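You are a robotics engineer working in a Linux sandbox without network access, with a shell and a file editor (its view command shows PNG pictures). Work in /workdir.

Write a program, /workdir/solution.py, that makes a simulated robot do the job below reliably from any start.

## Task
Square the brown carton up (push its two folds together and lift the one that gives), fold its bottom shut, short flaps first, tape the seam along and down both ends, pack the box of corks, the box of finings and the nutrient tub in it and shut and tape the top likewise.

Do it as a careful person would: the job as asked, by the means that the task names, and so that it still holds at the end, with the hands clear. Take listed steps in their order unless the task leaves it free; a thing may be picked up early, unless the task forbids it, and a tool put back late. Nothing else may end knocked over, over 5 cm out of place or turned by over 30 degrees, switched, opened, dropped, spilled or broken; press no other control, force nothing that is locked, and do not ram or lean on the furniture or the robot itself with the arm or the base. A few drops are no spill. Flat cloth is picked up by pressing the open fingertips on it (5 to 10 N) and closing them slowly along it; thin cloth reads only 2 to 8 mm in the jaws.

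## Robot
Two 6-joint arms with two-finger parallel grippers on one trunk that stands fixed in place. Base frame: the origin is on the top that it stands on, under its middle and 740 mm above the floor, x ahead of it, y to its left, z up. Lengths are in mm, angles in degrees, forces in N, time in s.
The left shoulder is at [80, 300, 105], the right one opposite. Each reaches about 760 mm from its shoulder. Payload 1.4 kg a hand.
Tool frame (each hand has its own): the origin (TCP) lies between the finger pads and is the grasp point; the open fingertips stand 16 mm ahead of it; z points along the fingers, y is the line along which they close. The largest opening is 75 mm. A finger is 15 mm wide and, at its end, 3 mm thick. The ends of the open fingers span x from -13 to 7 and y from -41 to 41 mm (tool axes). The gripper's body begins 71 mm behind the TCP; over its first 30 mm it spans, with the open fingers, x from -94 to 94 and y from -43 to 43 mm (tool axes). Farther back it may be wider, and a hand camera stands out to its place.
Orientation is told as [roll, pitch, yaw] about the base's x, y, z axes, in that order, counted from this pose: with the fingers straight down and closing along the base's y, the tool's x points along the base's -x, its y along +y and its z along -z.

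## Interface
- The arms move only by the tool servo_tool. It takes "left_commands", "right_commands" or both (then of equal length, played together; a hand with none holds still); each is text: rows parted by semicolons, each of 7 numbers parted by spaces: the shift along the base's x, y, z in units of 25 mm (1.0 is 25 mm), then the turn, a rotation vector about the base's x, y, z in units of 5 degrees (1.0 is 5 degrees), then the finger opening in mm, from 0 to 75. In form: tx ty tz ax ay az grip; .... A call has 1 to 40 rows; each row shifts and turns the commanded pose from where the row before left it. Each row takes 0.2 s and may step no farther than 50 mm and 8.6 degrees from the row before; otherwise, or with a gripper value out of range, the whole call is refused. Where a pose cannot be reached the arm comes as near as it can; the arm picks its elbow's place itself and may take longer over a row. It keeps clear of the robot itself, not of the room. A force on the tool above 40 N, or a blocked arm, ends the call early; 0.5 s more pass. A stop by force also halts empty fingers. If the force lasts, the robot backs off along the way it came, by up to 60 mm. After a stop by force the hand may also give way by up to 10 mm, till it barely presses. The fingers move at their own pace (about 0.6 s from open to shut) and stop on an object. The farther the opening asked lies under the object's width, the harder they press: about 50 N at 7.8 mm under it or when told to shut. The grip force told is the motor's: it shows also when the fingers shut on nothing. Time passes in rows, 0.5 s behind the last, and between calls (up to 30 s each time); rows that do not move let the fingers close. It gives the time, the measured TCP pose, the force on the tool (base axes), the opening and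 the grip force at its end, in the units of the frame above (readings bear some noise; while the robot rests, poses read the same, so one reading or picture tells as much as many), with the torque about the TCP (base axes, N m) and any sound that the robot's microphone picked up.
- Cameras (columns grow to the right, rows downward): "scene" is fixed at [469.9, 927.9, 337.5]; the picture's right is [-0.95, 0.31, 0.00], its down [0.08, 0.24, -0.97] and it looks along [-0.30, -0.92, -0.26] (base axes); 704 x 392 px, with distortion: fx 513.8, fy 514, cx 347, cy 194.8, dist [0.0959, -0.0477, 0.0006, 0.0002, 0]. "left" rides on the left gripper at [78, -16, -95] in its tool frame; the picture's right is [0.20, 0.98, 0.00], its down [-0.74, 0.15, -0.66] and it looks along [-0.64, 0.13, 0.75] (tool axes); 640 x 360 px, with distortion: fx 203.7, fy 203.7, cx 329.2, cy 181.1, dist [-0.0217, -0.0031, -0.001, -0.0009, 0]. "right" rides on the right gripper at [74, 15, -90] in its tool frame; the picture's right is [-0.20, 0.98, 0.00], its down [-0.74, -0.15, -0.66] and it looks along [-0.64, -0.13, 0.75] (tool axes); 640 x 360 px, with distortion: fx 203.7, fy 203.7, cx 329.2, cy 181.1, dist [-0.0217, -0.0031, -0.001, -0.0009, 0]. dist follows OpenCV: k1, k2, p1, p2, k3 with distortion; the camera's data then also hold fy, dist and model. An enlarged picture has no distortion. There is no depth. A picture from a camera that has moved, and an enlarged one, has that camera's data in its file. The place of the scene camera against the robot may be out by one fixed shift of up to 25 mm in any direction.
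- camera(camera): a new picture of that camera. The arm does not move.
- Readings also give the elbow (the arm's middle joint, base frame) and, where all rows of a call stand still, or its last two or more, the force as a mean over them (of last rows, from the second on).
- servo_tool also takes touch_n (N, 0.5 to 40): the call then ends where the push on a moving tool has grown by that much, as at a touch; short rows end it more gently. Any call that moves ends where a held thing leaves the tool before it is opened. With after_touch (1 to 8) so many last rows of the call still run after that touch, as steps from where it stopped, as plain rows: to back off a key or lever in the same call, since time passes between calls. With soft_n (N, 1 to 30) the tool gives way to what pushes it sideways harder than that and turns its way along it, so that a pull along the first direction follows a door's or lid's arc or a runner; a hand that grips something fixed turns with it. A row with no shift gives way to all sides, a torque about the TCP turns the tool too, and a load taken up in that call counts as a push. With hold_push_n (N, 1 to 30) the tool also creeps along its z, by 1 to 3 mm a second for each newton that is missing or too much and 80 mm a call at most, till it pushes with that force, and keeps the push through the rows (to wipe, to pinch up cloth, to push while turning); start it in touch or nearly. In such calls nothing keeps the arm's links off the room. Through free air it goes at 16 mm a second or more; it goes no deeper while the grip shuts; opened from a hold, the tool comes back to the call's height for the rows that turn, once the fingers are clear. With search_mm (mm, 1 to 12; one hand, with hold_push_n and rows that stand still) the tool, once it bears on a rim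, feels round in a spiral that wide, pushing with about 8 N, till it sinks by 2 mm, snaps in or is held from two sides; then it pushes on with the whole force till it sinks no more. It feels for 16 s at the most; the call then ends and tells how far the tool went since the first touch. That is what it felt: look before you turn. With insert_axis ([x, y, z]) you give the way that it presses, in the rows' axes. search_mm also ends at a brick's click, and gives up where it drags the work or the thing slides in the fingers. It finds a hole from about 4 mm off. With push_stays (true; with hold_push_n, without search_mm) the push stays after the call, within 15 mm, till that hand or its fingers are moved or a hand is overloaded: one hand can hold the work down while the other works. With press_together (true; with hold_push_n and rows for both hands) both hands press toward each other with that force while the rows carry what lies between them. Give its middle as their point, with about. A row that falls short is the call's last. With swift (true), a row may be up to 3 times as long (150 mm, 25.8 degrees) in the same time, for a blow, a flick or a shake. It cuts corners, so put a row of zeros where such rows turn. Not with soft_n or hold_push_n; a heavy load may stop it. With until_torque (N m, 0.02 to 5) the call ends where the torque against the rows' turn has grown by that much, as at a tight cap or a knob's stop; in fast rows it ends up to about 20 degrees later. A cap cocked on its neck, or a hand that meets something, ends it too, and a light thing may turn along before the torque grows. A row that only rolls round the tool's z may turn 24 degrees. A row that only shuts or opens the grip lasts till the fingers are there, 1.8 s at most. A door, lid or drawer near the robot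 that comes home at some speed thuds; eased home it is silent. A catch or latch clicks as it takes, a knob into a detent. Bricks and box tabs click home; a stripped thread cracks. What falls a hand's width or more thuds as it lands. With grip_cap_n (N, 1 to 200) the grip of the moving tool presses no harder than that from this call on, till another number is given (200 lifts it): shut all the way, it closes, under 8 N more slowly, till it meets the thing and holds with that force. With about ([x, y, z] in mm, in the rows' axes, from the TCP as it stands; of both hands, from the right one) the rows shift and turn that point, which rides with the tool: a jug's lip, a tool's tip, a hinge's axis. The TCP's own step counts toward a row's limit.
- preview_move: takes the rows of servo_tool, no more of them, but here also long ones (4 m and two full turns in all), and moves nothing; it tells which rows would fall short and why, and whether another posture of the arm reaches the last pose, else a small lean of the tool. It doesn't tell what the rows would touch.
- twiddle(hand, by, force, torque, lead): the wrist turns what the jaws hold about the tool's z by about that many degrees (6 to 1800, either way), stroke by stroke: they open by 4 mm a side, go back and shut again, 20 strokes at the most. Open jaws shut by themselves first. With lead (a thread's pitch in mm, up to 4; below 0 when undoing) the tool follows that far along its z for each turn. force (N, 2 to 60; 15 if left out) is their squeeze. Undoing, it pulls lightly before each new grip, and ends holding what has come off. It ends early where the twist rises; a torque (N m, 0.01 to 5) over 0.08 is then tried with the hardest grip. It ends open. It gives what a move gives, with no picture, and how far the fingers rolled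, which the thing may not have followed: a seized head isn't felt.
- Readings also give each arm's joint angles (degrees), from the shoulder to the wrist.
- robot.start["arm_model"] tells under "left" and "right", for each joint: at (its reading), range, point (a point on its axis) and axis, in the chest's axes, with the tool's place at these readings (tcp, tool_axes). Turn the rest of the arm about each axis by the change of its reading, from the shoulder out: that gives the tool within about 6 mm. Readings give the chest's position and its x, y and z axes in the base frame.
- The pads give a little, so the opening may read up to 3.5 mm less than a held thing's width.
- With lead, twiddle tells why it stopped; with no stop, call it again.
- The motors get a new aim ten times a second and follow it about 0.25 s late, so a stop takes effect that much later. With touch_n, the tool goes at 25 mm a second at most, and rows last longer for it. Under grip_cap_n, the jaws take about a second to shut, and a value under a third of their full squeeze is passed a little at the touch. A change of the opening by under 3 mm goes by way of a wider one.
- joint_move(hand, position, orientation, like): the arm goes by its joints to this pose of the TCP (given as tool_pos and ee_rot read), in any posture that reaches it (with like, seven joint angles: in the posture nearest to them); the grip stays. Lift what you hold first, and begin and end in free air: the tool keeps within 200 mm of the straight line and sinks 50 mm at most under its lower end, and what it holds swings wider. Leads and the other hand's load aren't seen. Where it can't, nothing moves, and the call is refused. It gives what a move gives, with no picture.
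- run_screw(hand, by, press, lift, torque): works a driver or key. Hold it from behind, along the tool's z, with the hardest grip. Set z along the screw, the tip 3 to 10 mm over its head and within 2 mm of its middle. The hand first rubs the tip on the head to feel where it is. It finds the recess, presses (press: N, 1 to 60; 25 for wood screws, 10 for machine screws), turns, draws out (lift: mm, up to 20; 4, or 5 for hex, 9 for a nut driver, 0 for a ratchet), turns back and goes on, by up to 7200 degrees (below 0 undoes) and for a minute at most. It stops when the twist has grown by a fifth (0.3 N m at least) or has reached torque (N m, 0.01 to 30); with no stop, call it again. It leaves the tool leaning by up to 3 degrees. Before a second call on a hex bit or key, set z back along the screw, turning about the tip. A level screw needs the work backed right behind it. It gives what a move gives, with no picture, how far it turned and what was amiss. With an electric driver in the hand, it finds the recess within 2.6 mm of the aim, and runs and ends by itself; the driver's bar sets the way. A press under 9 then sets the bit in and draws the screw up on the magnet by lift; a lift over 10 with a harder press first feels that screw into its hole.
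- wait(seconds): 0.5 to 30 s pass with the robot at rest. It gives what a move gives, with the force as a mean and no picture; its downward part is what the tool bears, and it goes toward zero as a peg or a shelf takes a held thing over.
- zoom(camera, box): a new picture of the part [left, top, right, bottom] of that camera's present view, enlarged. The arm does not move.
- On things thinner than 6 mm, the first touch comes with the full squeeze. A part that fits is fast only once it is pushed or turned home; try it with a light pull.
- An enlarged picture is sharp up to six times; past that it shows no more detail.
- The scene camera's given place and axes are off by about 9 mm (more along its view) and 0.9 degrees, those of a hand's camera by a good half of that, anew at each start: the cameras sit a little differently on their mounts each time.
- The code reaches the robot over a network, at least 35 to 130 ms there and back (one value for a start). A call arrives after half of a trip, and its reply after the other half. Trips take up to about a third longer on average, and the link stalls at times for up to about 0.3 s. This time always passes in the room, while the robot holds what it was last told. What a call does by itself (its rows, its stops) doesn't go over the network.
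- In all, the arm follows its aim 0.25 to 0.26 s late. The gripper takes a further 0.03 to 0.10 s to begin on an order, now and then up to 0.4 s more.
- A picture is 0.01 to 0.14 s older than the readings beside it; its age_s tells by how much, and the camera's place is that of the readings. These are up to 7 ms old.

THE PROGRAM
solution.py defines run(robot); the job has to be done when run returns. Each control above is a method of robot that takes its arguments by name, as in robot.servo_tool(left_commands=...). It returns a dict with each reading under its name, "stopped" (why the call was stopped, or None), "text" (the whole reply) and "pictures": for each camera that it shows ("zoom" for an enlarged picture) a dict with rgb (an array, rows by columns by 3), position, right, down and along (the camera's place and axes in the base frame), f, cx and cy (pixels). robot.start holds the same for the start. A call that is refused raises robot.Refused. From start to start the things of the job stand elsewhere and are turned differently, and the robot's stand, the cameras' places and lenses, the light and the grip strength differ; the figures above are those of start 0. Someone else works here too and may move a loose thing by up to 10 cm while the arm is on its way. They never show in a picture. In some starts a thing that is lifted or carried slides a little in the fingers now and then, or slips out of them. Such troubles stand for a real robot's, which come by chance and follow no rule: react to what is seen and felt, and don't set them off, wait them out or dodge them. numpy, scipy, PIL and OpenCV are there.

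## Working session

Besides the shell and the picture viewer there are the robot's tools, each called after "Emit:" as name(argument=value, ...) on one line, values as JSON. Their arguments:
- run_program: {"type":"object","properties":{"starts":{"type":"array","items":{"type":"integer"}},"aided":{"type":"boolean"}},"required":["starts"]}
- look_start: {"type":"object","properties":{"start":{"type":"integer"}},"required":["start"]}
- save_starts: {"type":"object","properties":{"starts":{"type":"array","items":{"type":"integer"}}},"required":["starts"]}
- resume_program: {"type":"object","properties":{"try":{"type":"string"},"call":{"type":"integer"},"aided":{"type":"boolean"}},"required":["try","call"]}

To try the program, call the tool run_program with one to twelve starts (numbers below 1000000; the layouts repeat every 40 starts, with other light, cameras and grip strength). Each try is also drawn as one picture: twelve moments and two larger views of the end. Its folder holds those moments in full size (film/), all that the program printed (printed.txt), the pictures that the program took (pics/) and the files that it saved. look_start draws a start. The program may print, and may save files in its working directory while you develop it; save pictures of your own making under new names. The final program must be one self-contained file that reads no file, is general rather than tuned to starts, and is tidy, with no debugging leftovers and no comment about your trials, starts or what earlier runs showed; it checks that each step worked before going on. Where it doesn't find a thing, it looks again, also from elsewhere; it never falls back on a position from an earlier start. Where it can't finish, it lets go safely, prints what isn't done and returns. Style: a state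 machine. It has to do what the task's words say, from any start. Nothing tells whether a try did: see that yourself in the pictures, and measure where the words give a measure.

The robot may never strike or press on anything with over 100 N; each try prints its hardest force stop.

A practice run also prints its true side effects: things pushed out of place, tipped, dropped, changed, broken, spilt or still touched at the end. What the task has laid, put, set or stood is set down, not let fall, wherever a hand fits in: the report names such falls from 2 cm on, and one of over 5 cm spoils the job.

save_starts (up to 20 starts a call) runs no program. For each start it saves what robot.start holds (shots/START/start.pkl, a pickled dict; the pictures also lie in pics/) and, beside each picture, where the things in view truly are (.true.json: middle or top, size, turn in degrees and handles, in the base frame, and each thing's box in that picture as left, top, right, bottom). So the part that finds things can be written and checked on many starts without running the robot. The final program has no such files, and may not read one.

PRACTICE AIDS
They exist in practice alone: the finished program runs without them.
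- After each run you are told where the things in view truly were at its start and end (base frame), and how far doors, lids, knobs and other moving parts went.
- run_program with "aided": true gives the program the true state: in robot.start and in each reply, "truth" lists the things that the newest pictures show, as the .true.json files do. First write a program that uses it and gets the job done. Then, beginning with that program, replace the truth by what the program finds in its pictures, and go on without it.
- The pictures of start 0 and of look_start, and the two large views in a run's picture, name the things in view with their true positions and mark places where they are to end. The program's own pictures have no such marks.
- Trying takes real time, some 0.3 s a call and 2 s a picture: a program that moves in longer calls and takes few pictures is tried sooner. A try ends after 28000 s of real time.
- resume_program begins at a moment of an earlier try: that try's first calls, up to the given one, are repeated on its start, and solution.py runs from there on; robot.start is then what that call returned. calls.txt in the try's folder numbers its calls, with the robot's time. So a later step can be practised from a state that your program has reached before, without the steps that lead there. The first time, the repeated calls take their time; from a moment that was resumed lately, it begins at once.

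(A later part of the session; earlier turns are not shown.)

```bash
cd /workdir && cat p/1_geometry.py p/2_arms.py
```

```text
"""Erects a flat carton, tapes its bottom, packs three things into it and tapes its top.

Lengths are in mm, angles in degrees and forces in N, all in the robot's base frame.
"""
import itertools
from collections import namedtuple
from functools import cached_property, lru_cache

import cv2
import numpy as np
from scipy.spatial.transform import Rotation

# --------------------------------------------------------------------------------------------
# Geometry
# --------------------------------------------------------------------------------------------

norm = np.linalg.norm


class Trouble(Exception):
    """A step did not go as planned."""


def vec(*values):
    return np.array(values, float)


def unit(v):
    return v / norm(v, axis=-1, keepdims=True)


def cos(angle):
    return np.cos(np.radians(angle))


def sin(angle):
    return np.sin(np.radians(angle))


def wrap(angle, period=360):
    return (angle + period / 2) % period - period / 2


def bearing(v):
    return np.degrees(np.arctan2(v[1], v[0]))


def rot(turn):
    """Matrix of a rotation vector."""
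    return Rotation.from_rotvec(np.radians(turn)).as_matrix()


def turn_of(R):
    """Rotation vector of a matrix."""
    return np.degrees(Rotation.from_matrix(R).as_rotvec())


def rot_x(a):
    return vec((1, 0, 0), (0, cos(a), -sin(a)), (0, sin(a), cos(a)))


def rot_y(a):
    return vec((cos(a), 0, sin(a)), (0, 1, 0), (-sin(a), 0, cos(a)))


def rot_z(a):
    return vec((cos(a), -sin(a), 0), (sin(a), cos(a), 0), (0, 0, 1))


ZERO = vec(0, 0, 0)
UP = vec(0, 0, 1)
TOOL_AHEAD = rot_y(90)
FINGERTIP = vec(0, 0, 15)

# A goal for a hand: TCP, tool axes, finger opening and the force that the hand is to exert.
# A place, axes or opening of None stay as they are.
Goal = namedtuple('Goal', 'p R grip force', defaults=(None, None, None, ZERO))


def tool(heading, pitch, roll=0):
    """Tool axes with the fingers along a heading, pitched down and rolled about themselves."""
    return rot_z(heading) @ rot_y(pitch) @ rot_x(roll) @ TOOL_AHEAD


def tip(p, R, grip=None, force=ZERO):
    """The goal that puts the fingertips at p."""
    return Goal(p - R @ FINGERTIP, R, grip, force)


class Frame:
    """A level frame. Calling it turns its coordinates into those of the base."""

    def __init__(self, origin, yaw):
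        self.origin, self.yaw, self.R = vec(*origin), yaw, rot_z(yaw)

    def __call__(self, x, y, z):
        return self.origin + self.R @ vec(x, y, z)

    def along(self, x, y, z):
        return self.R @ vec(x, y, z)

    def local(self, points):
        return (points - self.origin) @ self.R

    def toward(self, other, share):
        return Frame(self.origin + (other.origin - self.origin) * share,
                     self.yaw + wrap(other.yaw - self.yaw) * share)

    def near(self, other, distance, angle):
        return (norm((other.origin - self.origin)[:2]) < distance
                and abs(wrap(other.yaw - self.yaw)) < angle)


class Box(namedtuple('Box', 'centre size R')):
    """A cuboid, for the shape of a thing or for room that the arms keep out of."""

    def distance(self, points):
        d = np.abs((points - self.centre) @ self.R) - self.size / 2
        return norm(np.maximum(d, 0), axis=-1) + np.minimum(d.max(-1), 0)

    def points(self, count=2):
        grid = vec(*itertools.product(np.linspace(-.5, .5, count), repeat=3))
        return self.centre + grid * self.size @ self.R.T

    def placed(self, origin, R):
        return Box(origin + R @ self.centre, self.size, R @ self.R)

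    def hides(self, points, eye):
        start, ray = (points - self.centre) @ self.R, (eye - points) @ self.R + 1e-9
        half = (self.size / 2 - .2) * np.sign(ray)
        return np.maximum(((-half - start) / ray).max(-1), 0) < np.minimum(((half - start) / ray).min(-1), 1)


# --------------------------------------------------------------------------------------------
# The arms
# --------------------------------------------------------------------------------------------

JOINT_MIN = vec(-148, -88, -75, -88, -88, -118)
JOINT_MAX = vec(148, 118, 85, 88, 88, 118)
STIFFNESS = vec(80, 80, 80, 10, 10, 10)        # N m per radian
FLEX = vec(0, .04, .07, .15, .2, 0)            # unread give, degrees per N m
PLAY = vec(0, .04, .03, .05, .18, 0)           # unread backlash, degrees
FRICTION = vec(.4, .22, .28, .65, 1.1, 1.1)    # lag behind the command, degrees
LOAD_FRICTION = vec(.11, .11, .11, .3, .3, .3)  # further lag, degrees per N m
SAG = vec(0, 0, .22, 0, 0, 0)
LEVER = vec(7, 7, 6, 5.8, 5.8, 5.8)            # rough travel of the hand, mm per degree
CAMERA_MOUNT = {'left': (vec(78, -16, -95.5), rot([-34.38, -28.08, 74.67])),
                'right': (vec(78, 16, -95), rot([-29.48, -36.15, 96.78]))}
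PAD = vec(0, 0, 12)

# The errors of one arm's model, as they lie in one vector.
OFFSETS, CAMERA_SHIFT, CAMERA_TURN = slice(0, 6), slice(6, 9), slice(9, 12)
BASE_SHIFT, MORE_FLEX, MORE_PLAY, ERRORS = slice(12, 15), slice(15, 21), slice(21, 27), 27

BOARD_TOP = 12
FURNITURE = [Box(vec(0, 0, BOARD_TOP - 500), vec(4000, 4000, 1000), np.eye(3)),
             Box(vec(-650, 0, 0), vec(1000, 4000, 4000), np.eye(3)),
             Box(vec(0, 0, 20), vec(96, 96, 40), np.eye(3)),
             Box(vec(0, 0, 50), vec(70, 70, 100), np.eye(3)),
             Box(vec(-15, 0, 400), vec(70, 44, 1000), np.eye(3))]


class Arm:
    """Kinematics of one soft arm, and what it has been told so far."""

    def __init__(self, name, reading):
        self.name = name
        self.side = 1 if name == 'left' else -1
        self.shoulder = vec(60, 300 * self.side, 105)
        self.errors = np.zeros(ERRORS)
        self.grip = 75
        self.let_go()
        self.read(reading)
        self.restart()

    def let_go(self):
        self.contact = PAD          # where the hand's force acts, in the tool frame
        self.mass, self.mass_centre = 0, ZERO
        self.held = []              # balls that cover what the hand carries

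    def read(self, reading):
        q = reading[self.name + '_joint angles']
        self.measured = vec(-self.side * q[0], q[1], q[3] - 90, q[4],
                            self.side * (q[5] - 90), -self.side * q[6])
        self.width = reading[self.name + '_gripper_width']

    def restart(self):
        """Takes the place where the arm rests for the place where it is meant to be."""
        self.q = self.measured
        self.p, self.R = self.pose()
        self.aim = self.chain(self.q)[:2]
        self.force = ZERO
        self.drift = np.zeros(6)    # the way that each joint has moved last

    def chain(self, q):
        """TCP, tool axes, and a point and an axis of each joint, by the nominal model."""
        p, R, points, axes = self.shoulder, np.eye(3), [], []
        links = ((0, 0, 0), (20, 0, 0), (0, 0, 264), (245, 0, 60), (74, 0, 0), (0, 0, 0))
        for angle, link, axis in zip(q, links, (2, 1, 1, 1, 2, 0)):
            p = p + R @ link
            R = R @ (rot_x, rot_y, rot_z)[axis](angle)
            points.append(p)
            axes.append(R[:, axis])
        return p + R @ (166.3, 0, -44), R @ TOOL_AHEAD, np.array(points), np.array(axes)

    def inverse(self, p, R):
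        wrist = p - R @ (44, 0, 166.3) - self.shoulder
        swing = bearing(wrist)
        M = rot_z(-swing) @ R
        pitch = np.arctan2(-M[2, 2], M[0, 2])
        out = np.hypot(wrist[0], wrist[1]) - 20 - 74 * np.cos(pitch)
        up = wrist[2] + 74 * np.sin(pitch)
        upper, fore = 264, np.hypot(245, 60)
        bend = np.arccos(np.clip((out**2 + up**2 - upper**2 - fore**2) / (2 * upper * fore), -1, 1))
        lift = np.arctan2(out, up) - np.arctan2(fore * np.sin(bend), upper + fore * np.cos(bend))
        elbow = bend - np.arctan2(245, 60)
        return np.r_[swing, np.degrees([lift, elbow, pitch - lift - elbow,
                                        np.arcsin(np.clip(M[1, 2], -1, 1)),
                                        np.arctan2(M[1, 0], M[1, 1])])]

    def weight_torque(self, q):
        """Torque on each joint that bears the arm's own weight, N m."""
        _, R, P, axes = self.chain(q)
        centres = vec((P[1] + P[2]) / 2, (P[2] + P[3]) / 2, .25 * P[3] + .75 * P[4] + 45 * axes[4],
                      P[4] + 5 * R[:, 2], P[4] + 75 * R[:, 2])
        beyond = np.arange(1, 6) >= np.arange(6)[:, None]
        moment = np.einsum('jm,jmk->jk', beyond * vec(1.47, .98, .47, .4, .75), centres - P[:, None])
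        return .00981 * (moment[:, 0] * axes[:, 1] - moment[:, 1] * axes[:, 0])

    def unread(self, q, errors):
        """How far the joints truly stand from their readings."""
        torque = self.weight_torque(q)
        return (errors[OFFSETS] + (FLEX + errors[MORE_FLEX]) * torque
                + (PLAY + errors[MORE_PLAY]) * np.tanh(torque / .1))

    def pose(self, q=None, errors=None):
        """True TCP and tool axes at some joint readings, by default the present ones."""
        q = self.measured if q is None else q
        errors = self.errors if errors is None else errors
        p, R = self.chain(q + self.unread(q, errors))[:2]
        return p + errors[BASE_SHIFT], R

    def where(self, point=FINGERTIP):
        p, R = self.pose()
        return p + R @ point

    def mount(self, errors=None):
        errors = self.errors if errors is None else errors
        p, R = CAMERA_MOUNT[self.name]
        return p + errors[CAMERA_SHIFT], rot(errors[CAMERA_TURN]) @ R

    def camera_pose(self, q=None, errors=None):
        (p, R), (place, axes) = self.pose(q, errors), self.mount(errors)
        return p + R @ place, R @ axes

    def joints_for(self, p, R):
        """Joint readings for a true pose, and their least distance from a limit."""
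        q = self.inverse(p - self.errors[BASE_SHIFT], R)
        q = q - self.unread(q, self.errors)
        return q, min((q - JOINT_MIN).min(), (JOINT_MAX - q).min())

    def leaning(self, place, R, point=ZERO, grip=None, force=ZERO):
        """The goal with a point of the tool at a place, leant outward as far as reach demands."""
        axis = unit(np.cross(place - self.shoulder, UP))
        for angle in range(0, 60, 2):
            leant = rot(angle * axis) @ R
            if self.joints_for(place - leant @ point, leant)[1] > 6:
                break
        return Goal(place - leant @ point, leant, grip, force)

    def aim_for(self, q, force):
        """The pose to command so that the soft joints get to q and exert a force there."""
        self.drift = np.clip(self.drift + (q - self.q) / .25, -1, 1)
        self.q = q
        p, R, points, axes = self.chain(q)

        def torque_of(point, push):
            return (np.cross(p + R @ point - points, push) * axes).sum(1) / 1000

        # The robot takes itself for blocked where its command lies too far beyond the hand.
        pushing = torque_of(self.contact, force)
        give = norm(self.chain(q + np.degrees(pushing / STIFFNESS))[0] - p)
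        pushing *= 29 / max(29, give - 5 * norm(force))
        torque = pushing + torque_of(self.mass_centre, 9.81 * self.mass * UP)
        lag = FRICTION + LOAD_FRICTION * np.abs(self.weight_torque(q) - torque)
        q = q + np.degrees(torque / STIFFNESS) + FLEX * torque + self.drift * lag - SAG
        return self.chain(np.clip(q, JOINT_MIN + .5, JOINT_MAX - .5))[:2]

    def balls(self, Q):
        """Centres (postures x balls x 3) and radii of balls that cover the arm and its load."""
        Q = np.atleast_2d(Q) + self.errors[OFFSETS]
        centres, radii = [], []

        def turn(joint, axis):
            return rot(np.outer(Q[:, joint], np.eye(3)[axis]))

        def cover(balls):
            balls = vec(*balls)
            centres.append(p[:, None] + np.einsum('nij,kj->nki', R, balls[:, :3]))
            radii.append(balls[:, 3])

        R = turn(0, 2)
        p, R = self.shoulder + self.errors[BASE_SHIFT] + R @ (20, 0, 0), R @ turn(1, 1)
        cover([(0, 0, z, 38) for z in (110, 160, 210, 264)])
        p, R = p + R @ (0, 0, 264), R @ turn(2, 1)
        cover([(x, 0, 60, 36) for x in (45, 95, 145, 195, 245)])
        p, R = p + R @ (245, 0, 60), R @ turn(3, 1)
        cover([(74, 0, 60, 42), (35, 0, 35, 35)])
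        p, R = p + R @ (74, 0, 0), R @ turn(4, 2) @ turn(5, 0)
        cover([(x, 0, 0, 34) for x in (-10, 30, 65)])
        p, R = p + R @ (166.3, 0, -44), R @ TOOL_AHEAD
        jaw, slide, stalk = self.grip / 2, 25 + .375 * self.grip, -16 * self.side
        finger = ((0, jaw, 10, 6), (-4, jaw + 2, -3, 7), (-16, jaw + 2, -6, 7), (-4, jaw + 5, -17, 10),
                  (-26, jaw + 5, -18, 10), (-10, jaw + 10, -35, 17), (-40, jaw + 10, -35, 17),
                  (-75, jaw + 12, -50, 18), (-10, slide, -62, 20), (-45, slide, -62, 20),
                  (-76, slide, -62, 20))
        cover([(x, side * y, z, r) for side in (1, -1) for x, y, z, r in finger]
              + [(-10, 0, -65, 20), (-76, 0, -65, 20), (88, stalk, -105, 19),
                 (55, stalk, -108, 10), (25, stalk, -108, 10)] + self.held)
        return np.concatenate(centres, 1), np.concatenate(radii)


class Body:
    """Moves both arms: along given ways, with forces, or round what is in the room."""

    def __init__(self, robot):
        self.robot = robot
        self.left, self.right = self.arms = Arm('left', robot.start), Arm('right', robot.start)
        self.obstacles = {}
        self.heard = ''

    def other(self, arm):
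        return self.right if arm is self.left else self.left

    def call(self, control, **arguments):
        try:
            reply = getattr(self.robot, control)(**arguments)
        except self.robot.Refused as refusal:
            raise Trouble(f'{control} was refused: {refusal}') from refusal
        if 'left_tool_pos' in reply:
            for arm in self.arms:
                arm.read(reply)
        self.heard = ' '.join(line for line in reply['text'].split('\n') if 'heard' in line)
        return reply

    def wait(self, seconds):
        self.call('wait', seconds=seconds)

    def play(self, paths, hold=0, **options):
        """Runs the arms through lists of (joints, opening, force), one row for each."""
        count = max(len(path) for path in paths.values()) + hold
        rows = {arm: [] for arm in paths}
        for i in range(count):
            steps = {}
            for arm, path in paths.items():
                q, grip, force = path[min(i, len(path) - 1)]
                (p0, R0), (p, R) = arm.aim, arm.aim_for(q, force)
                steps[arm] = (p - p0) / 25, turn_of(R @ R0.T) / 5, grip
                arm.aim = p, R
            parts = 1 + int(max(max(norm(s) / 1.95, norm(t) / 1.7) for s, t, _ in steps.values()))
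            for arm, (shift, turn, grip) in steps.items():
                row = ' '.join(f'{v:.5f}' for v in (*shift / parts, *turn / parts, grip))
                rows[arm] += [row] * parts
        for i in range(0, max(map(len, rows.values())), 40):
            commands = {arm.name + '_commands': ';'.join(rows[arm][i:i + 40]) for arm in paths}
            reply = self.call('servo_tool', **commands, **options)
            if reply['stopped'] or 'out of reach' in reply['text']:
                for arm in self.arms:
                    arm.restart()
                raise Trouble(f"a move ended early ({reply['stopped'] or 'out of reach'})")

    def go(self, left=None, right=None, step=25, turn_step=6, **options):
        """Takes each hand straight through its goal or list of goals, both in time together."""
        ways = {arm: way if isinstance(way, list) else [way]
                for arm, way in zip(self.arms, (left, right)) if way is not None}
        paths = {arm: [] for arm in ways}
        last = {arm: Goal(arm.p, arm.R, arm.grip, arm.force) for arm in ways}
        for k in range(max(map(len, ways.values()))):
            legs, count = {}, 1
            for arm, way in ways.items():
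                a = last[arm]
                b = last[arm] = Goal(*(old if new is None else new
                                       for old, new in zip(a, way[min(k, len(way) - 1)])))
                legs[arm] = a, b, turn_of(b.R @ a.R.T)
                count = max(count, norm(b.p - a.p) / step, norm(legs[arm][2]) / turn_step,
                            norm(b.force - a.force) / 3)
            for arm, (a, b, turn) in legs.items():
                for t in np.linspace(0, 1, int(count + 1.999))[1:]:
                    q, margin = arm.joints_for(a.p + (b.p - a.p) * t, rot(turn * t) @ a.R)
                    if margin < -10:
                        raise Trouble(f'the {arm.name} hand cannot reach {b.p.round()}')
                    paths[arm].append((q, b.grip, a.force + (b.force - a.force) * t))
        for arm, goal in last.items():
            arm.p, arm.R, arm.grip, arm.force = goal
        self.play(paths, **options)

    def go_both(self, pairs, **options):
        self.go([left for left, _ in pairs], [right for _, right in pairs], **options)

    def go_one(self, arm, way, **options):
        self.go(**{arm.name: way}, **options)

    def clearance(self, arm, Q, ignore=(), table=True):
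        """For each posture, the least gap between the arm and anything else."""
        X, radii = arm.balls(Q)
        Z, other_radii = self.other(arm).balls(self.other(arm).q)
        boxes = FURNITURE[0 if table else 1:] + [
            box for name, box in self.obstacles.items() if name not in ignore]
        gap = np.min([box.distance(X) for box in boxes], 0)
        gap = np.minimum(gap, (norm(X[:, :, None] - Z[0], axis=-1) - other_radii).min(-1) - 15)
        hand, upper_arm = X[:, 11:], X[:, None, :4]
        mounting = Box(arm.shoulder + arm.errors[BASE_SHIFT] + (5, 0, -45), vec(110, 90, 170), np.eye(3))
        own = np.minimum(mounting.distance(hand), norm(hand[:, :, None] - upper_arm, axis=-1).min(-1) - 38)
        gap[:, 11:] = np.minimum(gap[:, 11:], own + 5)
        return (gap - radii).min(1)

    def route(self, arm, end):
        """Postures between which the joints can run straight without meeting anything."""
        start = arm.q
        at_start, at_end = self.clearance(arm, [start, end]) - 3

        def span(a, b):
            return norm((a - b) * LEVER, axis=-1)

        def free(a, b):
            Q = np.linspace(a, b, int(span(a, b) / 18) + 2)
            needed = np.minimum(at_start + .1 * span(Q, start), at_end + .1 * span(Q, end))
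            return (self.clearance(arm, Q) > np.minimum(22, needed)).all()

        if free(start, end):
            return [start, end]
        chance = np.random.default_rng(0)
        stops = (start + (end - start) * chance.uniform(0, 1, (400, 1)).round(1)
                 + chance.normal(0, 1, (400, 6)) * chance.uniform(3, 35, (400, 1)))
        stops = np.clip(stops, (-100, -50, -65, -80, -75, -110), (100, 99, 77, 80, 75, 110))
        stops = stops[self.clearance(arm, stops) > 22]
        firsts, lasts = [], []
        for stop in stops[np.argsort(span(stops, start) + span(stops, end))][:150]:
            is_first, is_last = free(start, stop), free(stop, end)
            if is_first and is_last:
                return [start, stop, end]
            firsts += [stop] * int(is_first)
            lasts += [stop] * int(is_last)
            for a, b in ([(stop, b) for b in lasts[:6] if is_first]
                         + [(a, stop) for a in firsts[:6] if is_last]):
                if free(a, b):
                    return [start, a, b, end]
        raise Trouble(f'there is no free way for the {arm.name} arm')

    def move(self, arm, goal, speed=1):
        """Takes a hand through free air to a goal, round whatever is in its way."""
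        end, margin = arm.joints_for(goal.p, goal.R)
        if margin < -5:
            raise Trouble(f'the {arm.name} hand cannot reach {goal.p.round()}')
        arm.grip = arm.grip if goal.grip is None else goal.grip
        stops, path = self.route(arm, end), []
        for a, b in zip(stops, stops[1:]):
            path += list(np.linspace(a, b, int(norm((b - a) * LEVER) / 45 / speed) + 2)[1:])
        arm.p, arm.R, arm.force = goal.p, goal.R, ZERO
        self.play({arm: [(q, arm.grip, ZERO) for q in path]})

    def picture(self, arm):
        return View(self.call('camera', camera=arm.name)['pictures'][arm.name], arm, self.other(arm))

    def face(self, arm, eye, target):
        """Brings a hand's camera to or near a place, with a target in the free part of its view."""
        arm.grip = arm.grip if arm.held else 75
        place, axes = arm.mount()
        for spread in (20, 50, 100):
            options = []
            for shift, aside, roll in itertools.product(
                    np.random.default_rng(0).normal(0, spread, (12, 3)), (0, -15, 15, -35, 35), range(0, 360, 15)):
                sight = unit(target - eye - shift)
                R = (tool(bearing(sight), -np.degrees(np.arcsin(sight[2])), roll)
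                     @ rot_y(aside) @ rot_x(-12) @ axes.T)
                goal = Goal(eye + shift - R @ place, R)
                q, margin = arm.joints_for(goal.p, R)
                if margin > 5 and abs(q[4]) < 75:
                    options.append((norm(shift) + abs(aside) + .06 * norm((q - arm.q) * LEVER), q, goal))
            for _, q, goal in sorted(options, key=lambda option: option[0]):
                if self.clearance(arm, q)[0] > 25:
                    return self.move(arm, goal)
        raise Trouble(f'the {arm.name} camera cannot be brought to {eye.round()}')

    def look(self, arm, eye, target):
        self.face(arm, eye, target)
        self.wait(.5)
        return self.picture(arm)
```

```bash
cd /workdir && cat p/3_cameras.py p/4_sight.py
```

```text
# --------------------------------------------------------------------------------------------
# The hand cameras, and the calibration of the arms from their pictures
# --------------------------------------------------------------------------------------------

OPEN_TIPS = vec((5, -38.5, 13.8), (5, 38.5, 13.8))


def blurred(image, width):
    return cv2.GaussianBlur(image, (0, 0), width) if width > .5 else image


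def sample(image, pixels):
    """The values of an image at an array of pixels; zero outside of it."""
    count = pixels.size // 2
    rows = np.zeros((count // 512 + 1, 512, 2), np.float32)
    rows.reshape(-1, 2)[:count] = np.clip(pixels.reshape(-1, 2), -9, 9999)
    values = cv2.remap(image, rows, None, cv2.INTER_LINEAR)
    return values.reshape(-1, *image.shape[2:])[:count].reshape(pixels.shape[:-1] + image.shape[2:])


class View:
    """A picture of a hand camera, with the place that it was taken from."""

    def __init__(self, picture, arm, other):
        self.rgb = np.ascontiguousarray(picture['rgb'], np.uint8)
        self.focal = vec(picture['f'], picture.get('fy', picture['f']))
        self.middle = vec(picture['cx'], picture['cy'])
        self.distortion = vec(*picture.get('dist', np.zeros(5)))
        self.hand, self.q, self.opening = arm.name, arm.measured, arm.width
        self.other_arm = other.balls(other.measured)
        self.place(arm)

    def place(self, arm):
        """Works out where the camera was, and which pixels show the robot itself."""
        self.eye, self.R = arm.camera_pose(self.q)
        place, axes = arm.mount()
        robot = np.zeros(self.rgb.shape[:2], np.uint8)
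        jaw, slide = self.opening / 2, 45 + .375 * self.opening
        finger = vec(*[(x, jaw + y, z) for x, thick, z in (
            (7, 3, 15), (-7, 3, 15), (7, 24, -36), (-55, 24, -33), (7, 24, -52), (-55, 24, -52))
            for y in (0, thick)])
        palm = Box(vec(-55, 0, -64), vec(76, 2 * slide, 28), np.eye(3)).points(4)
        for part in (finger, finger * (1, -1, 1), palm):
            outline = self.lens((part - place) @ axes).astype(np.int32)
            cv2.fillConvexPoly(robot, cv2.convexHull(outline), 1)
        centres, radii = self.other_arm
        around = unit(Box(ZERO, vec(1, 1, 1), np.eye(3)).points(4))
        for centre, radius in zip(centres[0], radii):
            ball = (centre + radius * around - self.eye) @ self.R
            if unit(ball)[:, 2].min() > .3:
                cv2.fillConvexPoly(robot, cv2.convexHull(self.lens(ball).astype(np.int32)), 1)
        self.clear = cv2.dilate(robot, np.ones((9, 9), np.uint8)) == 0

    def lens(self, points):
        """Pixels of points in the camera's own frame."""
        depth = np.maximum(points[..., 2], 1e-3)
        x, y = points[..., 0] / depth, points[..., 1] / depth
        k1, k2, p1, p2, k3 = self.distortion
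        r = np.minimum(x * x + y * y, 4)
        scale = 1 + r * (k1 + r * (k2 + r * k3)) + np.clip(2 * p1 * y + 2 * p2 * x, -.1, .1)
        return np.stack([x * scale + p2 * r, y * scale + p1 * r], -1) * self.focal + self.middle

    def project(self, points):
        return self.lens((points - self.eye) @ self.R)

    def rays(self, pixels):
        """Directions of pixels in the camera's own frame."""
        K = vec((self.focal[0], 0, self.middle[0]), (0, self.focal[1], self.middle[1]), (0, 0, 1))
        flat = cv2.undistortPointsIter(np.array(pixels, float).reshape(-1, 1, 2), K, self.distortion,
                                       None, None, (cv2.TERM_CRITERIA_COUNT, 20, 0)).reshape(-1, 2)
        return unit(np.c_[flat, np.ones(len(flat))])

    def shows(self, points):
        """Which points lie in the picture and are not covered by the robot."""
        ahead = unit(points - self.eye) @ self.R[:, 2] > .45
        return ahead & (sample(self.clear.astype(np.uint8), self.project(points)) > 0)

    def scale(self, points):
        """Pixels per mm at some points."""
        return self.focal[0] / np.median((points - self.eye) @ self.R[:, 2])

    @cached_property
    def tones(self):
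        """Logarithms of brightness, of red over green and of green over blue."""
        red, green, blue = cv2.split(np.log(blurred(self.rgb.astype(np.float32), .7) + 6))
        return cv2.merge([(red + green + blue) / 3, red - green, green - blue])

    @cached_property
    def edges(self):
        """How clear an edge each pixel is, as a vector at twice the angle of its gradient."""
        gx, gy = (cv2.Sobel(self.tones, cv2.CV_32F, *order, scale=1 / 8) for order in ((1, 0), (0, 1)))
        xx, yy, xy = (gx * gx).sum(2), (gy * gy).sum(2), (gx * gy).sum(2)
        weight = self.clear / (.5 * (xx + yy) + blurred(xx + yy, 2) + .025**2)
        return cv2.merge([(xx - yy) * weight, 2 * xy * weight])

    @lru_cache(64)
    def soft_edges(self, blur):
        return blurred(self.edges, blur) * max(1, blur)**.5


def tip_pixels(arm, view, errors):
    place, axes = arm.mount(errors)
    return view.lens((OPEN_TIPS - place) @ axes)


def find_tips(arm, views):
    """Pixels of the two open fingertips: the top of what stays dark in all pictures."""
    steady = np.percentile([view.rgb[..., 0] for view in views], 75, axis=0).astype(np.float32)
    tips = []
    for u, v in tip_pixels(arm, views[0], np.zeros(ERRORS)).astype(int):
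        patch = cv2.resize(steady[v - 35:v + 40, u - 40:u + 40], None, fx=4, fy=4,
                           interpolation=cv2.INTER_CUBIC)
        dark = patch < np.percentile(patch, (3, 60)).mean()
        _, labels, stats, _ = cv2.connectedComponentsWithStats(dark.astype(np.uint8))
        rows, columns = np.nonzero(labels == 1 + stats[1:, cv2.CC_STAT_AREA].argmax())
        top = vec(columns[rows < rows.min() + 8].mean(), rows.min())
        tips.append((u - 40, v - 35) + (top + .5) / 4 - .5)
    return np.array(tips)


def off_plane(u, v, baseline):
    """By how much, in radians, two rays fail to lie in one plane with their baseline."""
    return (np.cross(u, v) * baseline).sum(1) / np.sqrt(
        (np.cross(baseline, u)**2).sum(1) + (np.cross(baseline, v)**2).sum(1))


def match_features(views):
    """Rows of (view, other view, ray in the one, ray in the other) for spots seen in both."""
    sift = cv2.SIFT_create(1500, contrastThreshold=.015, enable_precise_upscale=True)
    features, matches = {}, []
    for i, view in enumerate(views):
        mask = cv2.erode(view.clear.astype(np.uint8), np.ones((21, 21), np.uint8))
        spots, looks = sift.detectAndCompute(cv2.cvtColor(view.rgb, cv2.COLOR_RGB2GRAY), mask)
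        if len(spots) > 2:
            features[i] = view.rays([s.pt for s in spots]), np.sqrt(looks / looks.sum(1, keepdims=True))
    for i, j in itertools.combinations(features, 2):
        unlike = np.sqrt(np.maximum(0, 2 - 2 * features[i][1] @ features[j][1].T))
        nearest = unlike.argmin(1)
        best, second = np.partition(unlike, 1, axis=1)[:, :2].T
        sure = (best < np.minimum(.4, .75 * second)) & (unlike.argmin(0)[nearest] == np.arange(len(best)))
        here, there = features[i][0][sure], features[j][0][nearest[sure]]
        u, v, baseline = here @ views[i].R.T, there @ views[j].R.T, unit(views[j].eye - views[i].eye)
        likely = (np.abs(off_plane(u, v, baseline)) < .2) & (u @ baseline > v @ baseline - .15)
        matches.append(np.c_[np.full((len(u), 2), (i, j)), here, there][likely])
    return np.vstack(matches)


def calibrate(arms, views):
    """Fits the errors of both arms' models so that all pictures agree. Tells if they do."""
    spread = np.r_[.5, .4, .5, 3, 3, 4, 4, 4, 4, .4, .4, .3, 30, 30, 30,
                   1e-4, .02, .05, .1, .15, 1e-4, 1e-4, .03, .03, .05, .08, 1e-4]
    owner = np.array([int(view.hand == arms[1].name) for view in views])
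    own_views = [[view for view in views if view.hand == arm.name] for arm in arms]
    tips = [find_tips(arm, seen) for arm, seen in zip(arms, own_views)]
    matches = match_features(views)
    first, second = matches[:, :2].astype(int).T
    nudges = np.eye(ERRORS) * 1e-3

    def prior(k, errors):
        """The errors are small, the tips are where they are seen, and at home the TCP reads true."""
        arm = arms[k]
        home = vec(-8 * arm.side, 22, -10, 78, 0, 0)
        return np.r_[errors / spread, 2 * (tip_pixels(arm, own_views[k][0], errors) - tips[k]).ravel(),
                     (arm.pose(home, errors)[0] - arm.chain(home)[0] - (2, 0, -1)) / (3, 3, 1.5)]

    errors = np.zeros((2, ERRORS))
    for tolerance in (.06, .03, .015, .008, .004, .003, .002, .002):
        poses = [arms[k].camera_pose(view.q, errors[k]) for k, view in zip(owner, views)]
        eyes, axes = map(np.array, zip(*poses))
        pose_slope = np.zeros((len(views), 6, 2, ERRORS))
        for (i, k), (n, nudge) in itertools.product(enumerate(owner), enumerate(nudges)):
            p, R = arms[k].camera_pose(views[i].q, errors[k] + nudge)
            pose_slope[i, :, k, n] = np.r_[p - eyes[i], np.radians(turn_of(R @ axes[i].T))] / 1e-3
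        u = np.einsum('nij,nj->ni', axes[first], matches[:, 2:5])
        v = np.einsum('nij,nj->ni', axes[second], matches[:, 5:8])
        baseline = eyes[second] - eyes[first]
        miss = off_plane(u, v, baseline)
        slope = np.zeros((len(miss), len(views), 6))
        rows = np.arange(len(miss))
        for n, d in enumerate(np.eye(3) * 1e-5):
            slope[rows, second, n] = (off_plane(u, v, baseline + d) - miss) / 1e-5
            slope[rows, first, n] = -slope[rows, second, n]
            slope[rows, first, n + 3] = (off_plane(u + np.cross(d, u), v, baseline) - miss) / 1e-5
            slope[rows, second, n + 3] = (off_plane(u, v + np.cross(d, v), baseline) - miss) / 1e-5
        slope = slope.reshape(len(miss), -1) @ pose_slope.reshape(-1, 2 * ERRORS)
        stiffness, pull = np.zeros((2, ERRORS, 2, ERRORS)), np.zeros((2, ERRORS))
        for k in (0, 1):
            doubt = prior(k, errors[k])
            J = np.array([prior(k, errors[k] + nudge) - doubt for nudge in nudges]) / 1e-3
            stiffness[k, :, k], pull[k] = J @ J.T, J @ doubt
        change = np.zeros(2 * ERRORS)
        for _ in range(5):
            weight = (min(2.5 * tolerance, .02) * (1 + ((miss + slope @ change) / tolerance)**2))**-2
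            change = -np.linalg.solve(slope.T * weight @ slope + stiffness.reshape(2 * ERRORS, -1),
                                      slope.T @ (weight * miss) + pull.ravel())
        errors = errors + change.reshape(2, ERRORS)
    for arm, fitted, seen in zip(arms, errors, own_views):
        arm.errors = fitted
        arm.p, arm.R = arm.pose(arm.q)
        for view in seen:
            view.place(arm)
    agreeing = np.bincount(owner[first] + owner[second], np.abs(miss) < .004, 3)
    return agreeing.min() > 100


# --------------------------------------------------------------------------------------------
# Finding things: the edges of their shapes are fitted to those in the pictures
# --------------------------------------------------------------------------------------------

LENGTH, WIDTH, HEIGHT, FLAP = 220, 150, 101, 75
STILTS_RIM, UPRIGHT_RIM, FLOOR = 189, 114.8, 19.5
BOARD = vec(860, 330, BOARD_TOP)
GUN_HEIGHT = BOARD_TOP + 29
CORKS, FININGS, TUB = 'box of corks', 'box of finings', 'nutrient tub'
GUN = 'tape gun'
ITEMS = {CORKS: vec(92, 48, 50), FININGS: vec(75, 36, 55), TUB: vec(50, 50, 64)}
FOLDING = (0, 10, 20, 30, 40, 50, 60, 75, 88)

# How much a pixel has of a thing's telling colour, from its red over green and green over blue.
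COLOURS = {CORKS: lambda a, b: (.5 * b - a - .08) / .1,
           FININGS: lambda a, b: np.minimum(a - .5 * b - .2, b) / .15,
           TUB: lambda a, b: np.minimum(a, -b - .05) / .15,
           GUN: lambda a, b: np.minimum(a - b - .3, b + .1) / .2}


class Shape(namedtuple('Shape', 'points tangents solids')):
    """Points along a thing's edges, the edges' directions there, and boxes that may hide them."""

    def __add__(self, other):
        return Shape(np.r_[self.points, other.points], np.r_[self.tangents, other.tangents],
                     self.solids + other.solids)

    def placed(self, origin, R):
        return Shape(origin + self.points @ R.T, self.tangents @ R.T,
                     [solid.placed(origin, R) for solid in self.solids])

    def seen_in(self, views):
        """Pairs of a view and the numbers of the points that it shows."""
        for view in views:
            seen = np.flatnonzero(view.shows(self.points))
            for solid in self.solids:
                seen = seen[~solid.hides(self.points[seen], view.eye)]
            if len(seen) > 9:
                yield view, seen


def box_shape(box, spacing):
    points, tangents = [], []
    for axis in np.flatnonzero(box.size >= spacing):
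        count = round(box.size[axis] / spacing)
        grid = vec(*itertools.product((np.arange(count) + .5) / count - .5, (-.5, .5), (-.5, .5)))
        points.append(np.roll(grid, axis, 1) * box.size)
        tangents.append(np.tile(box.R[:, axis], (len(grid), 1)))
    return Shape(box.centre + np.vstack(points) @ box.R.T, np.vstack(tangents), [box])


def drum_shape(centre, circles):
    """An upright cylinder with circles of (radius, height) on it."""
    angles = np.arange(0, 360, 10)
    out = np.c_[cos(angles), sin(angles), 0 * angles]
    radii, heights = vec(*circles).T
    core = vec(1.35 * radii.max(), 1.35 * radii.max(), 2 * heights.max())
    return Shape(np.vstack([centre + radius * out + height * UP for radius, height in circles]),
                 np.tile(np.cross(UP, out), (len(circles), 1)),
                 [Box(centre, core, rot_z(angle)) for angle in (0, 30, 60)])


def carton_shape(opening, upper=(0, 0, 0, 0), lower=(0, 0, 0, 0)):
    """The standing carton about its middle. Flaps go in the order right, far, left, near."""
    long, short = vec(LENGTH, 0, 0), WIDTH * vec(cos(opening), sin(opening), 0)
    plates = []
    for k, (side, beside) in enumerate(((long, -short), (short, long), (-long, short), (-short, -long))):
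        along, length, height = unit(side), (LENGTH, WIDTH)[k % 2], HEIGHT - 7 * (k % 2)
        out = np.cross(along, UP)
        middle = beside / 2 + 2 * out
        plates.append(Box(middle, vec(length, 4, height), np.c_[along, out, UP]))
        for way, angle in ((UP, upper[k]), (-UP, lower[k])):
            reach, face = way * cos(angle) - out * sin(angle), out * cos(angle) + way * sin(angle)
            plates.append(Box(middle + (height * way + FLAP * reach) / 2, vec(length - 3, 4, FLAP),
                              np.c_[along, face, reach]))
    shapes = [box_shape(plate, 16) for plate in plates]
    return sum(shapes[1:], shapes[0])


def lying_shape(opening):
    """The carton on its side, in the frame of the wall that it lies on."""
    return carton_shape(opening).placed(vec(0, 0, 4) + WIDTH / 2 * vec(0, cos(opening), sin(opening)),
                                        np.roll(np.eye(3), 1, 0))


ROLL_SHAPE = drum_shape(vec(37, 8, 0), ((37, 24), (54.5, 24), (54.5, -24)))
SHAPES = {CORKS: box_shape(Box(ZERO, ITEMS[CORKS], np.eye(3)), 7),
          FININGS: box_shape(Box(ZERO, ITEMS[FININGS], np.eye(3)), 7),
          TUB: drum_shape(ZERO, ((25, 32), (25, 21), (23.5, -32))),
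          GUN: ROLL_SHAPE + box_shape(Box(vec(-88, -17, 0), vec(130, 21, 22), np.eye(3)), 7)}

Match = namedtuple('Match', 'score pose')


def trace(view, points, tangents):
    """Pixels of edge points, and the directions across the edges there."""
    pixels = view.project(points)
    return pixels, unit(view.project(points + tangents) - pixels + 1e-9)[..., ::-1] * (1, -1)


def agreement(edges, pixels, normals):
    """From 1 where the picture has an edge that runs as expected, to -1 where one crosses it."""
    values, x, y = sample(edges, pixels), normals[..., 0], normals[..., 1]
    return values[..., 0] * (x * x - y * y) + values[..., 1] * 2 * x * y


def sweep(shape, views, shifts, step):
    """A rough score for each of many shifts of a shape, which lie a step apart."""
    total = np.zeros(len(shifts))
    for view in views:
        middle = shape.placed(shifts.mean(0), np.eye(3))
        seen = np.flatnonzero(~np.any([solid.hides(middle.points, view.eye) for solid in middle.solids], 0))
        seen = seen[np.linspace(0, len(seen) - 1, 40).astype(int)]
        edges = view.soft_edges(round(.4 * step * view.focal[0] / norm(middle.points.mean(0) - view.eye)))
        total += agreement(edges, *trace(view, shifts[:, None] + shape.points[seen], shape.tangents[seen])).mean(1)
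    return total


def grid(centre, reach, step):
    """Level places round a centre, as far as a reach along x and y."""
    x, y = (step * np.arange(-(r // step), r // step + 1) for r in np.broadcast_to(reach, 2))
    return centre + vec(*itertools.product(x, y, (0,)))


def fit(shape_at, views, pose, doubt, reaches=(24, 12, 6, 6)):
    """Shifts the numbers of a pose till the shape's edges lie on those of the pictures."""
    first = pose = vec(*pose)
    doubt, across = vec(*doubt), np.linspace(-1, 1, 17)
    for reach in reaches:
        shape = shape_at(pose)
        nudged = np.array([shape_at(pose + nudge).points for nudge in np.eye(len(pose)) * .1])
        strengths, slopes = [np.zeros((0, len(across)))], [np.zeros((0, len(pose)))]
        for view, seen in shape.seen_in(views):
            pixels, normals = trace(view, shape.points[seen], shape.tangents[seen])
            span = max(3, reach * view.scale(shape.points[seen]))
            strengths.append(agreement(view.soft_edges(int(span / 8)), pixels[:, None] + span * across[:, None] * normals[:, None],
                                       normals[:, None]))
            slopes.append(((view.project(nudged[:, seen]) - pixels) * normals).sum(-1).T / (.1 * span))
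        strength, slope = np.maximum(np.vstack(strengths), 0)**2, np.vstack(slopes)
        change = np.zeros(len(pose))
        for width in np.geomspace(.5, .2, 12):
            pull = strength * np.exp(-.5 * ((across - (slope @ change)[:, None]) / width)**2)
            pull = pull / (pull.sum(1, keepdims=True) + .15) / width**2 / 20
            change = np.linalg.solve(slope.T * pull.sum(1) @ slope + np.diag(doubt**-2),
                                     slope.T @ (pull @ across) - (pose - first) / doubt**2)
        pose = pose + change
    return Match(score(shape_at(pose), views), pose)


def score(shape, views):
    values = [agreement(view.edges, *trace(view, shape.points[seen], shape.tangents[seen]))
              for view, seen in shape.seen_in(views)]
    return np.concatenate([np.zeros(10)] + values).mean()


def level(shape, height):
    """For a shape that only slides and turns: the shape at a pose of (x, y, yaw)."""
    return lambda pose: shape.placed(vec(*pose[:2], height), rot_z(pose[2]))


def likely_poses(shape, views, places, step, yaws, count):
    """The best few (x, y, yaw) of a shape among some places and turns."""
    found = []
    for yaw in yaws:
        scores = sweep(shape.placed(ZERO, rot_z(yaw)), views, places, step)
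        found.append((scores.max(), *places[scores.argmax(), :2], yaw))
    return [pose for _, *pose in sorted(found, reverse=True)[:count]]


def best(matches):
    return max(matches, key=lambda match: match.score)


def clearest(views, points, count):
    """The views that show most of some points, and from nearest."""
    merits = [view.shows(points).mean() / norm(points.mean(0) - view.eye) for view in views]
    return [views[i] for i in np.argsort(merits)[::-1][:count] if merits[i] > 0]


def colour_votes(name, views, points):
    """For each point, how much of a thing's colour the views show round it."""
    total, count = np.zeros(len(points)), np.full(len(points), .5 + len(views) / 12)
    for view in views:
        colour = np.clip(COLOURS[name](view.tones[..., 1], view.tones[..., 2]), 0, 1) * view.clear
        seen = view.shows(points)
        total += seen * np.sqrt(sample(blurred(colour, 4), view.project(points)))
        count += seen
    return total / count


class Sight:
    def board(self, views):
        shape = box_shape(Box(ZERO, BOARD, np.eye(3)), 20)
        places = grid(vec(320, 120, BOARD_TOP / 2), (80, 230), 12)
        poses = likely_poses(shape, views[::2], places, 12, range(80, 101, 2), 3)
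        self.match = match = best(fit(level(shape, BOARD_TOP / 2), views, pose, (30, 30, 5)) for pose in poses)
        return Box(vec(*match.pose[:2], BOARD_TOP / 2), BOARD, rot_z(match.pose[2]))

    def item(self, name, views, board, around=vec(310, -130, 0), reach=(260, 330)):
        shape, size = SHAPES[name], ITEMS[name]
        points = np.vstack([grid(vec(*around[:2], z), reach, 10) for z in (30, 45, 60)])
        votes, matches = colour_votes(name, views, points), []
        while votes.max() > .08 and len(matches) < 10 and not any(match.score > .3 for match in matches):
            spot = points[votes.argmax()]
            votes[norm(points - spot, axis=1) < 70] = 0
            near = clearest(views, grid(spot, 40, 20), 10)
            places, options = grid(spot * (1, 1, 0), 36, 6), []
            places[board.distance(places + UP) < 0] += BOARD_TOP * UP
            for rest in (np.eye(3), rot_x(90), rot_y(90))[:2 if name == TUB else 3]:
                turns = 180 if name != TUB else 1 if rest[2, 2] > .5 else 360
                for yaw in range(0, turns, 12):
                    R, height = rot_z(yaw) @ rest, abs(rest[2]) @ size / 2 * UP
                    scores = sweep(shape.placed(height, R), near, places, 6)
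                    options.append(Match(scores.max(), Box(places[scores.argmax()] + height, size, R)))
            for _, box in sorted(options, key=lambda option: -option.score)[:5]:
                matches.append(self.fit_item(name, near, box, (10, 10, 5, 6, 6, 10)))
        self.match = match = best(matches)
        return match.pose

    def fit_item(self, name, views, box, doubt):
        match = fit(lambda pose: SHAPES[name].placed(pose[:3], rot(pose[3:]) @ box.R),
                    views, (*box.centre, 0, 0, 0), doubt, (10, 6, 5))
        return Match(match.score, Box(match.pose[:3], box.size, rot(match.pose[3:]) @ box.R))

    def gun(self, views, around=vec(320, 450, 0), reach=(220, 260)):
        points = grid(vec(*around[:2], GUN_HEIGHT + 24), reach, 10)
        spot = points[sum(colour_votes(GUN, views, points + shift) for shift in grid(ZERO, 20, 20)[::2]).argmax()]
        near = clearest(views, grid(spot, 120, 40), 10)
        poses = likely_poses(SHAPES[GUN], near, grid(spot - 24 * UP, 56, 8), 8, range(0, 360, 8), 4)
        self.match = match = best(fit(lambda pose: SHAPES[GUN].placed(pose[:3], rot_z(pose[3])), near,
                         (x, y, GUN_HEIGHT, yaw), (10, 10, 2, 8), (12, 6, 5)) for x, y, yaw in poses)
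        return Frame(match.pose[:3], match.pose[3])

    def flat(self, views, around=vec(320, 170, 0), reach=(130, 230)):
        shape = lying_shape(2).placed(vec(0, -WIDTH / 2, 0), np.eye(3))
        places = grid(vec(*around[:2], BOARD_TOP), reach, 14)
        poses = likely_poses(shape, clearest(views, places, 14), places, 14, range(0, 180, 5), 4)
        self.match = match = best(fit(level(shape, BOARD_TOP), clearest(views, grid(vec(x, y, 0), 180, 60), 12), (x, y, yaw + flip), (20, 20, 5))
                     for x, y, yaw in poses for flip in (0, 180))
        x, y, yaw = match.pose
        return Frame(Frame((x, y, BOARD_TOP), yaw)(0, -WIDTH / 2, 0), wrap(yaw))
```

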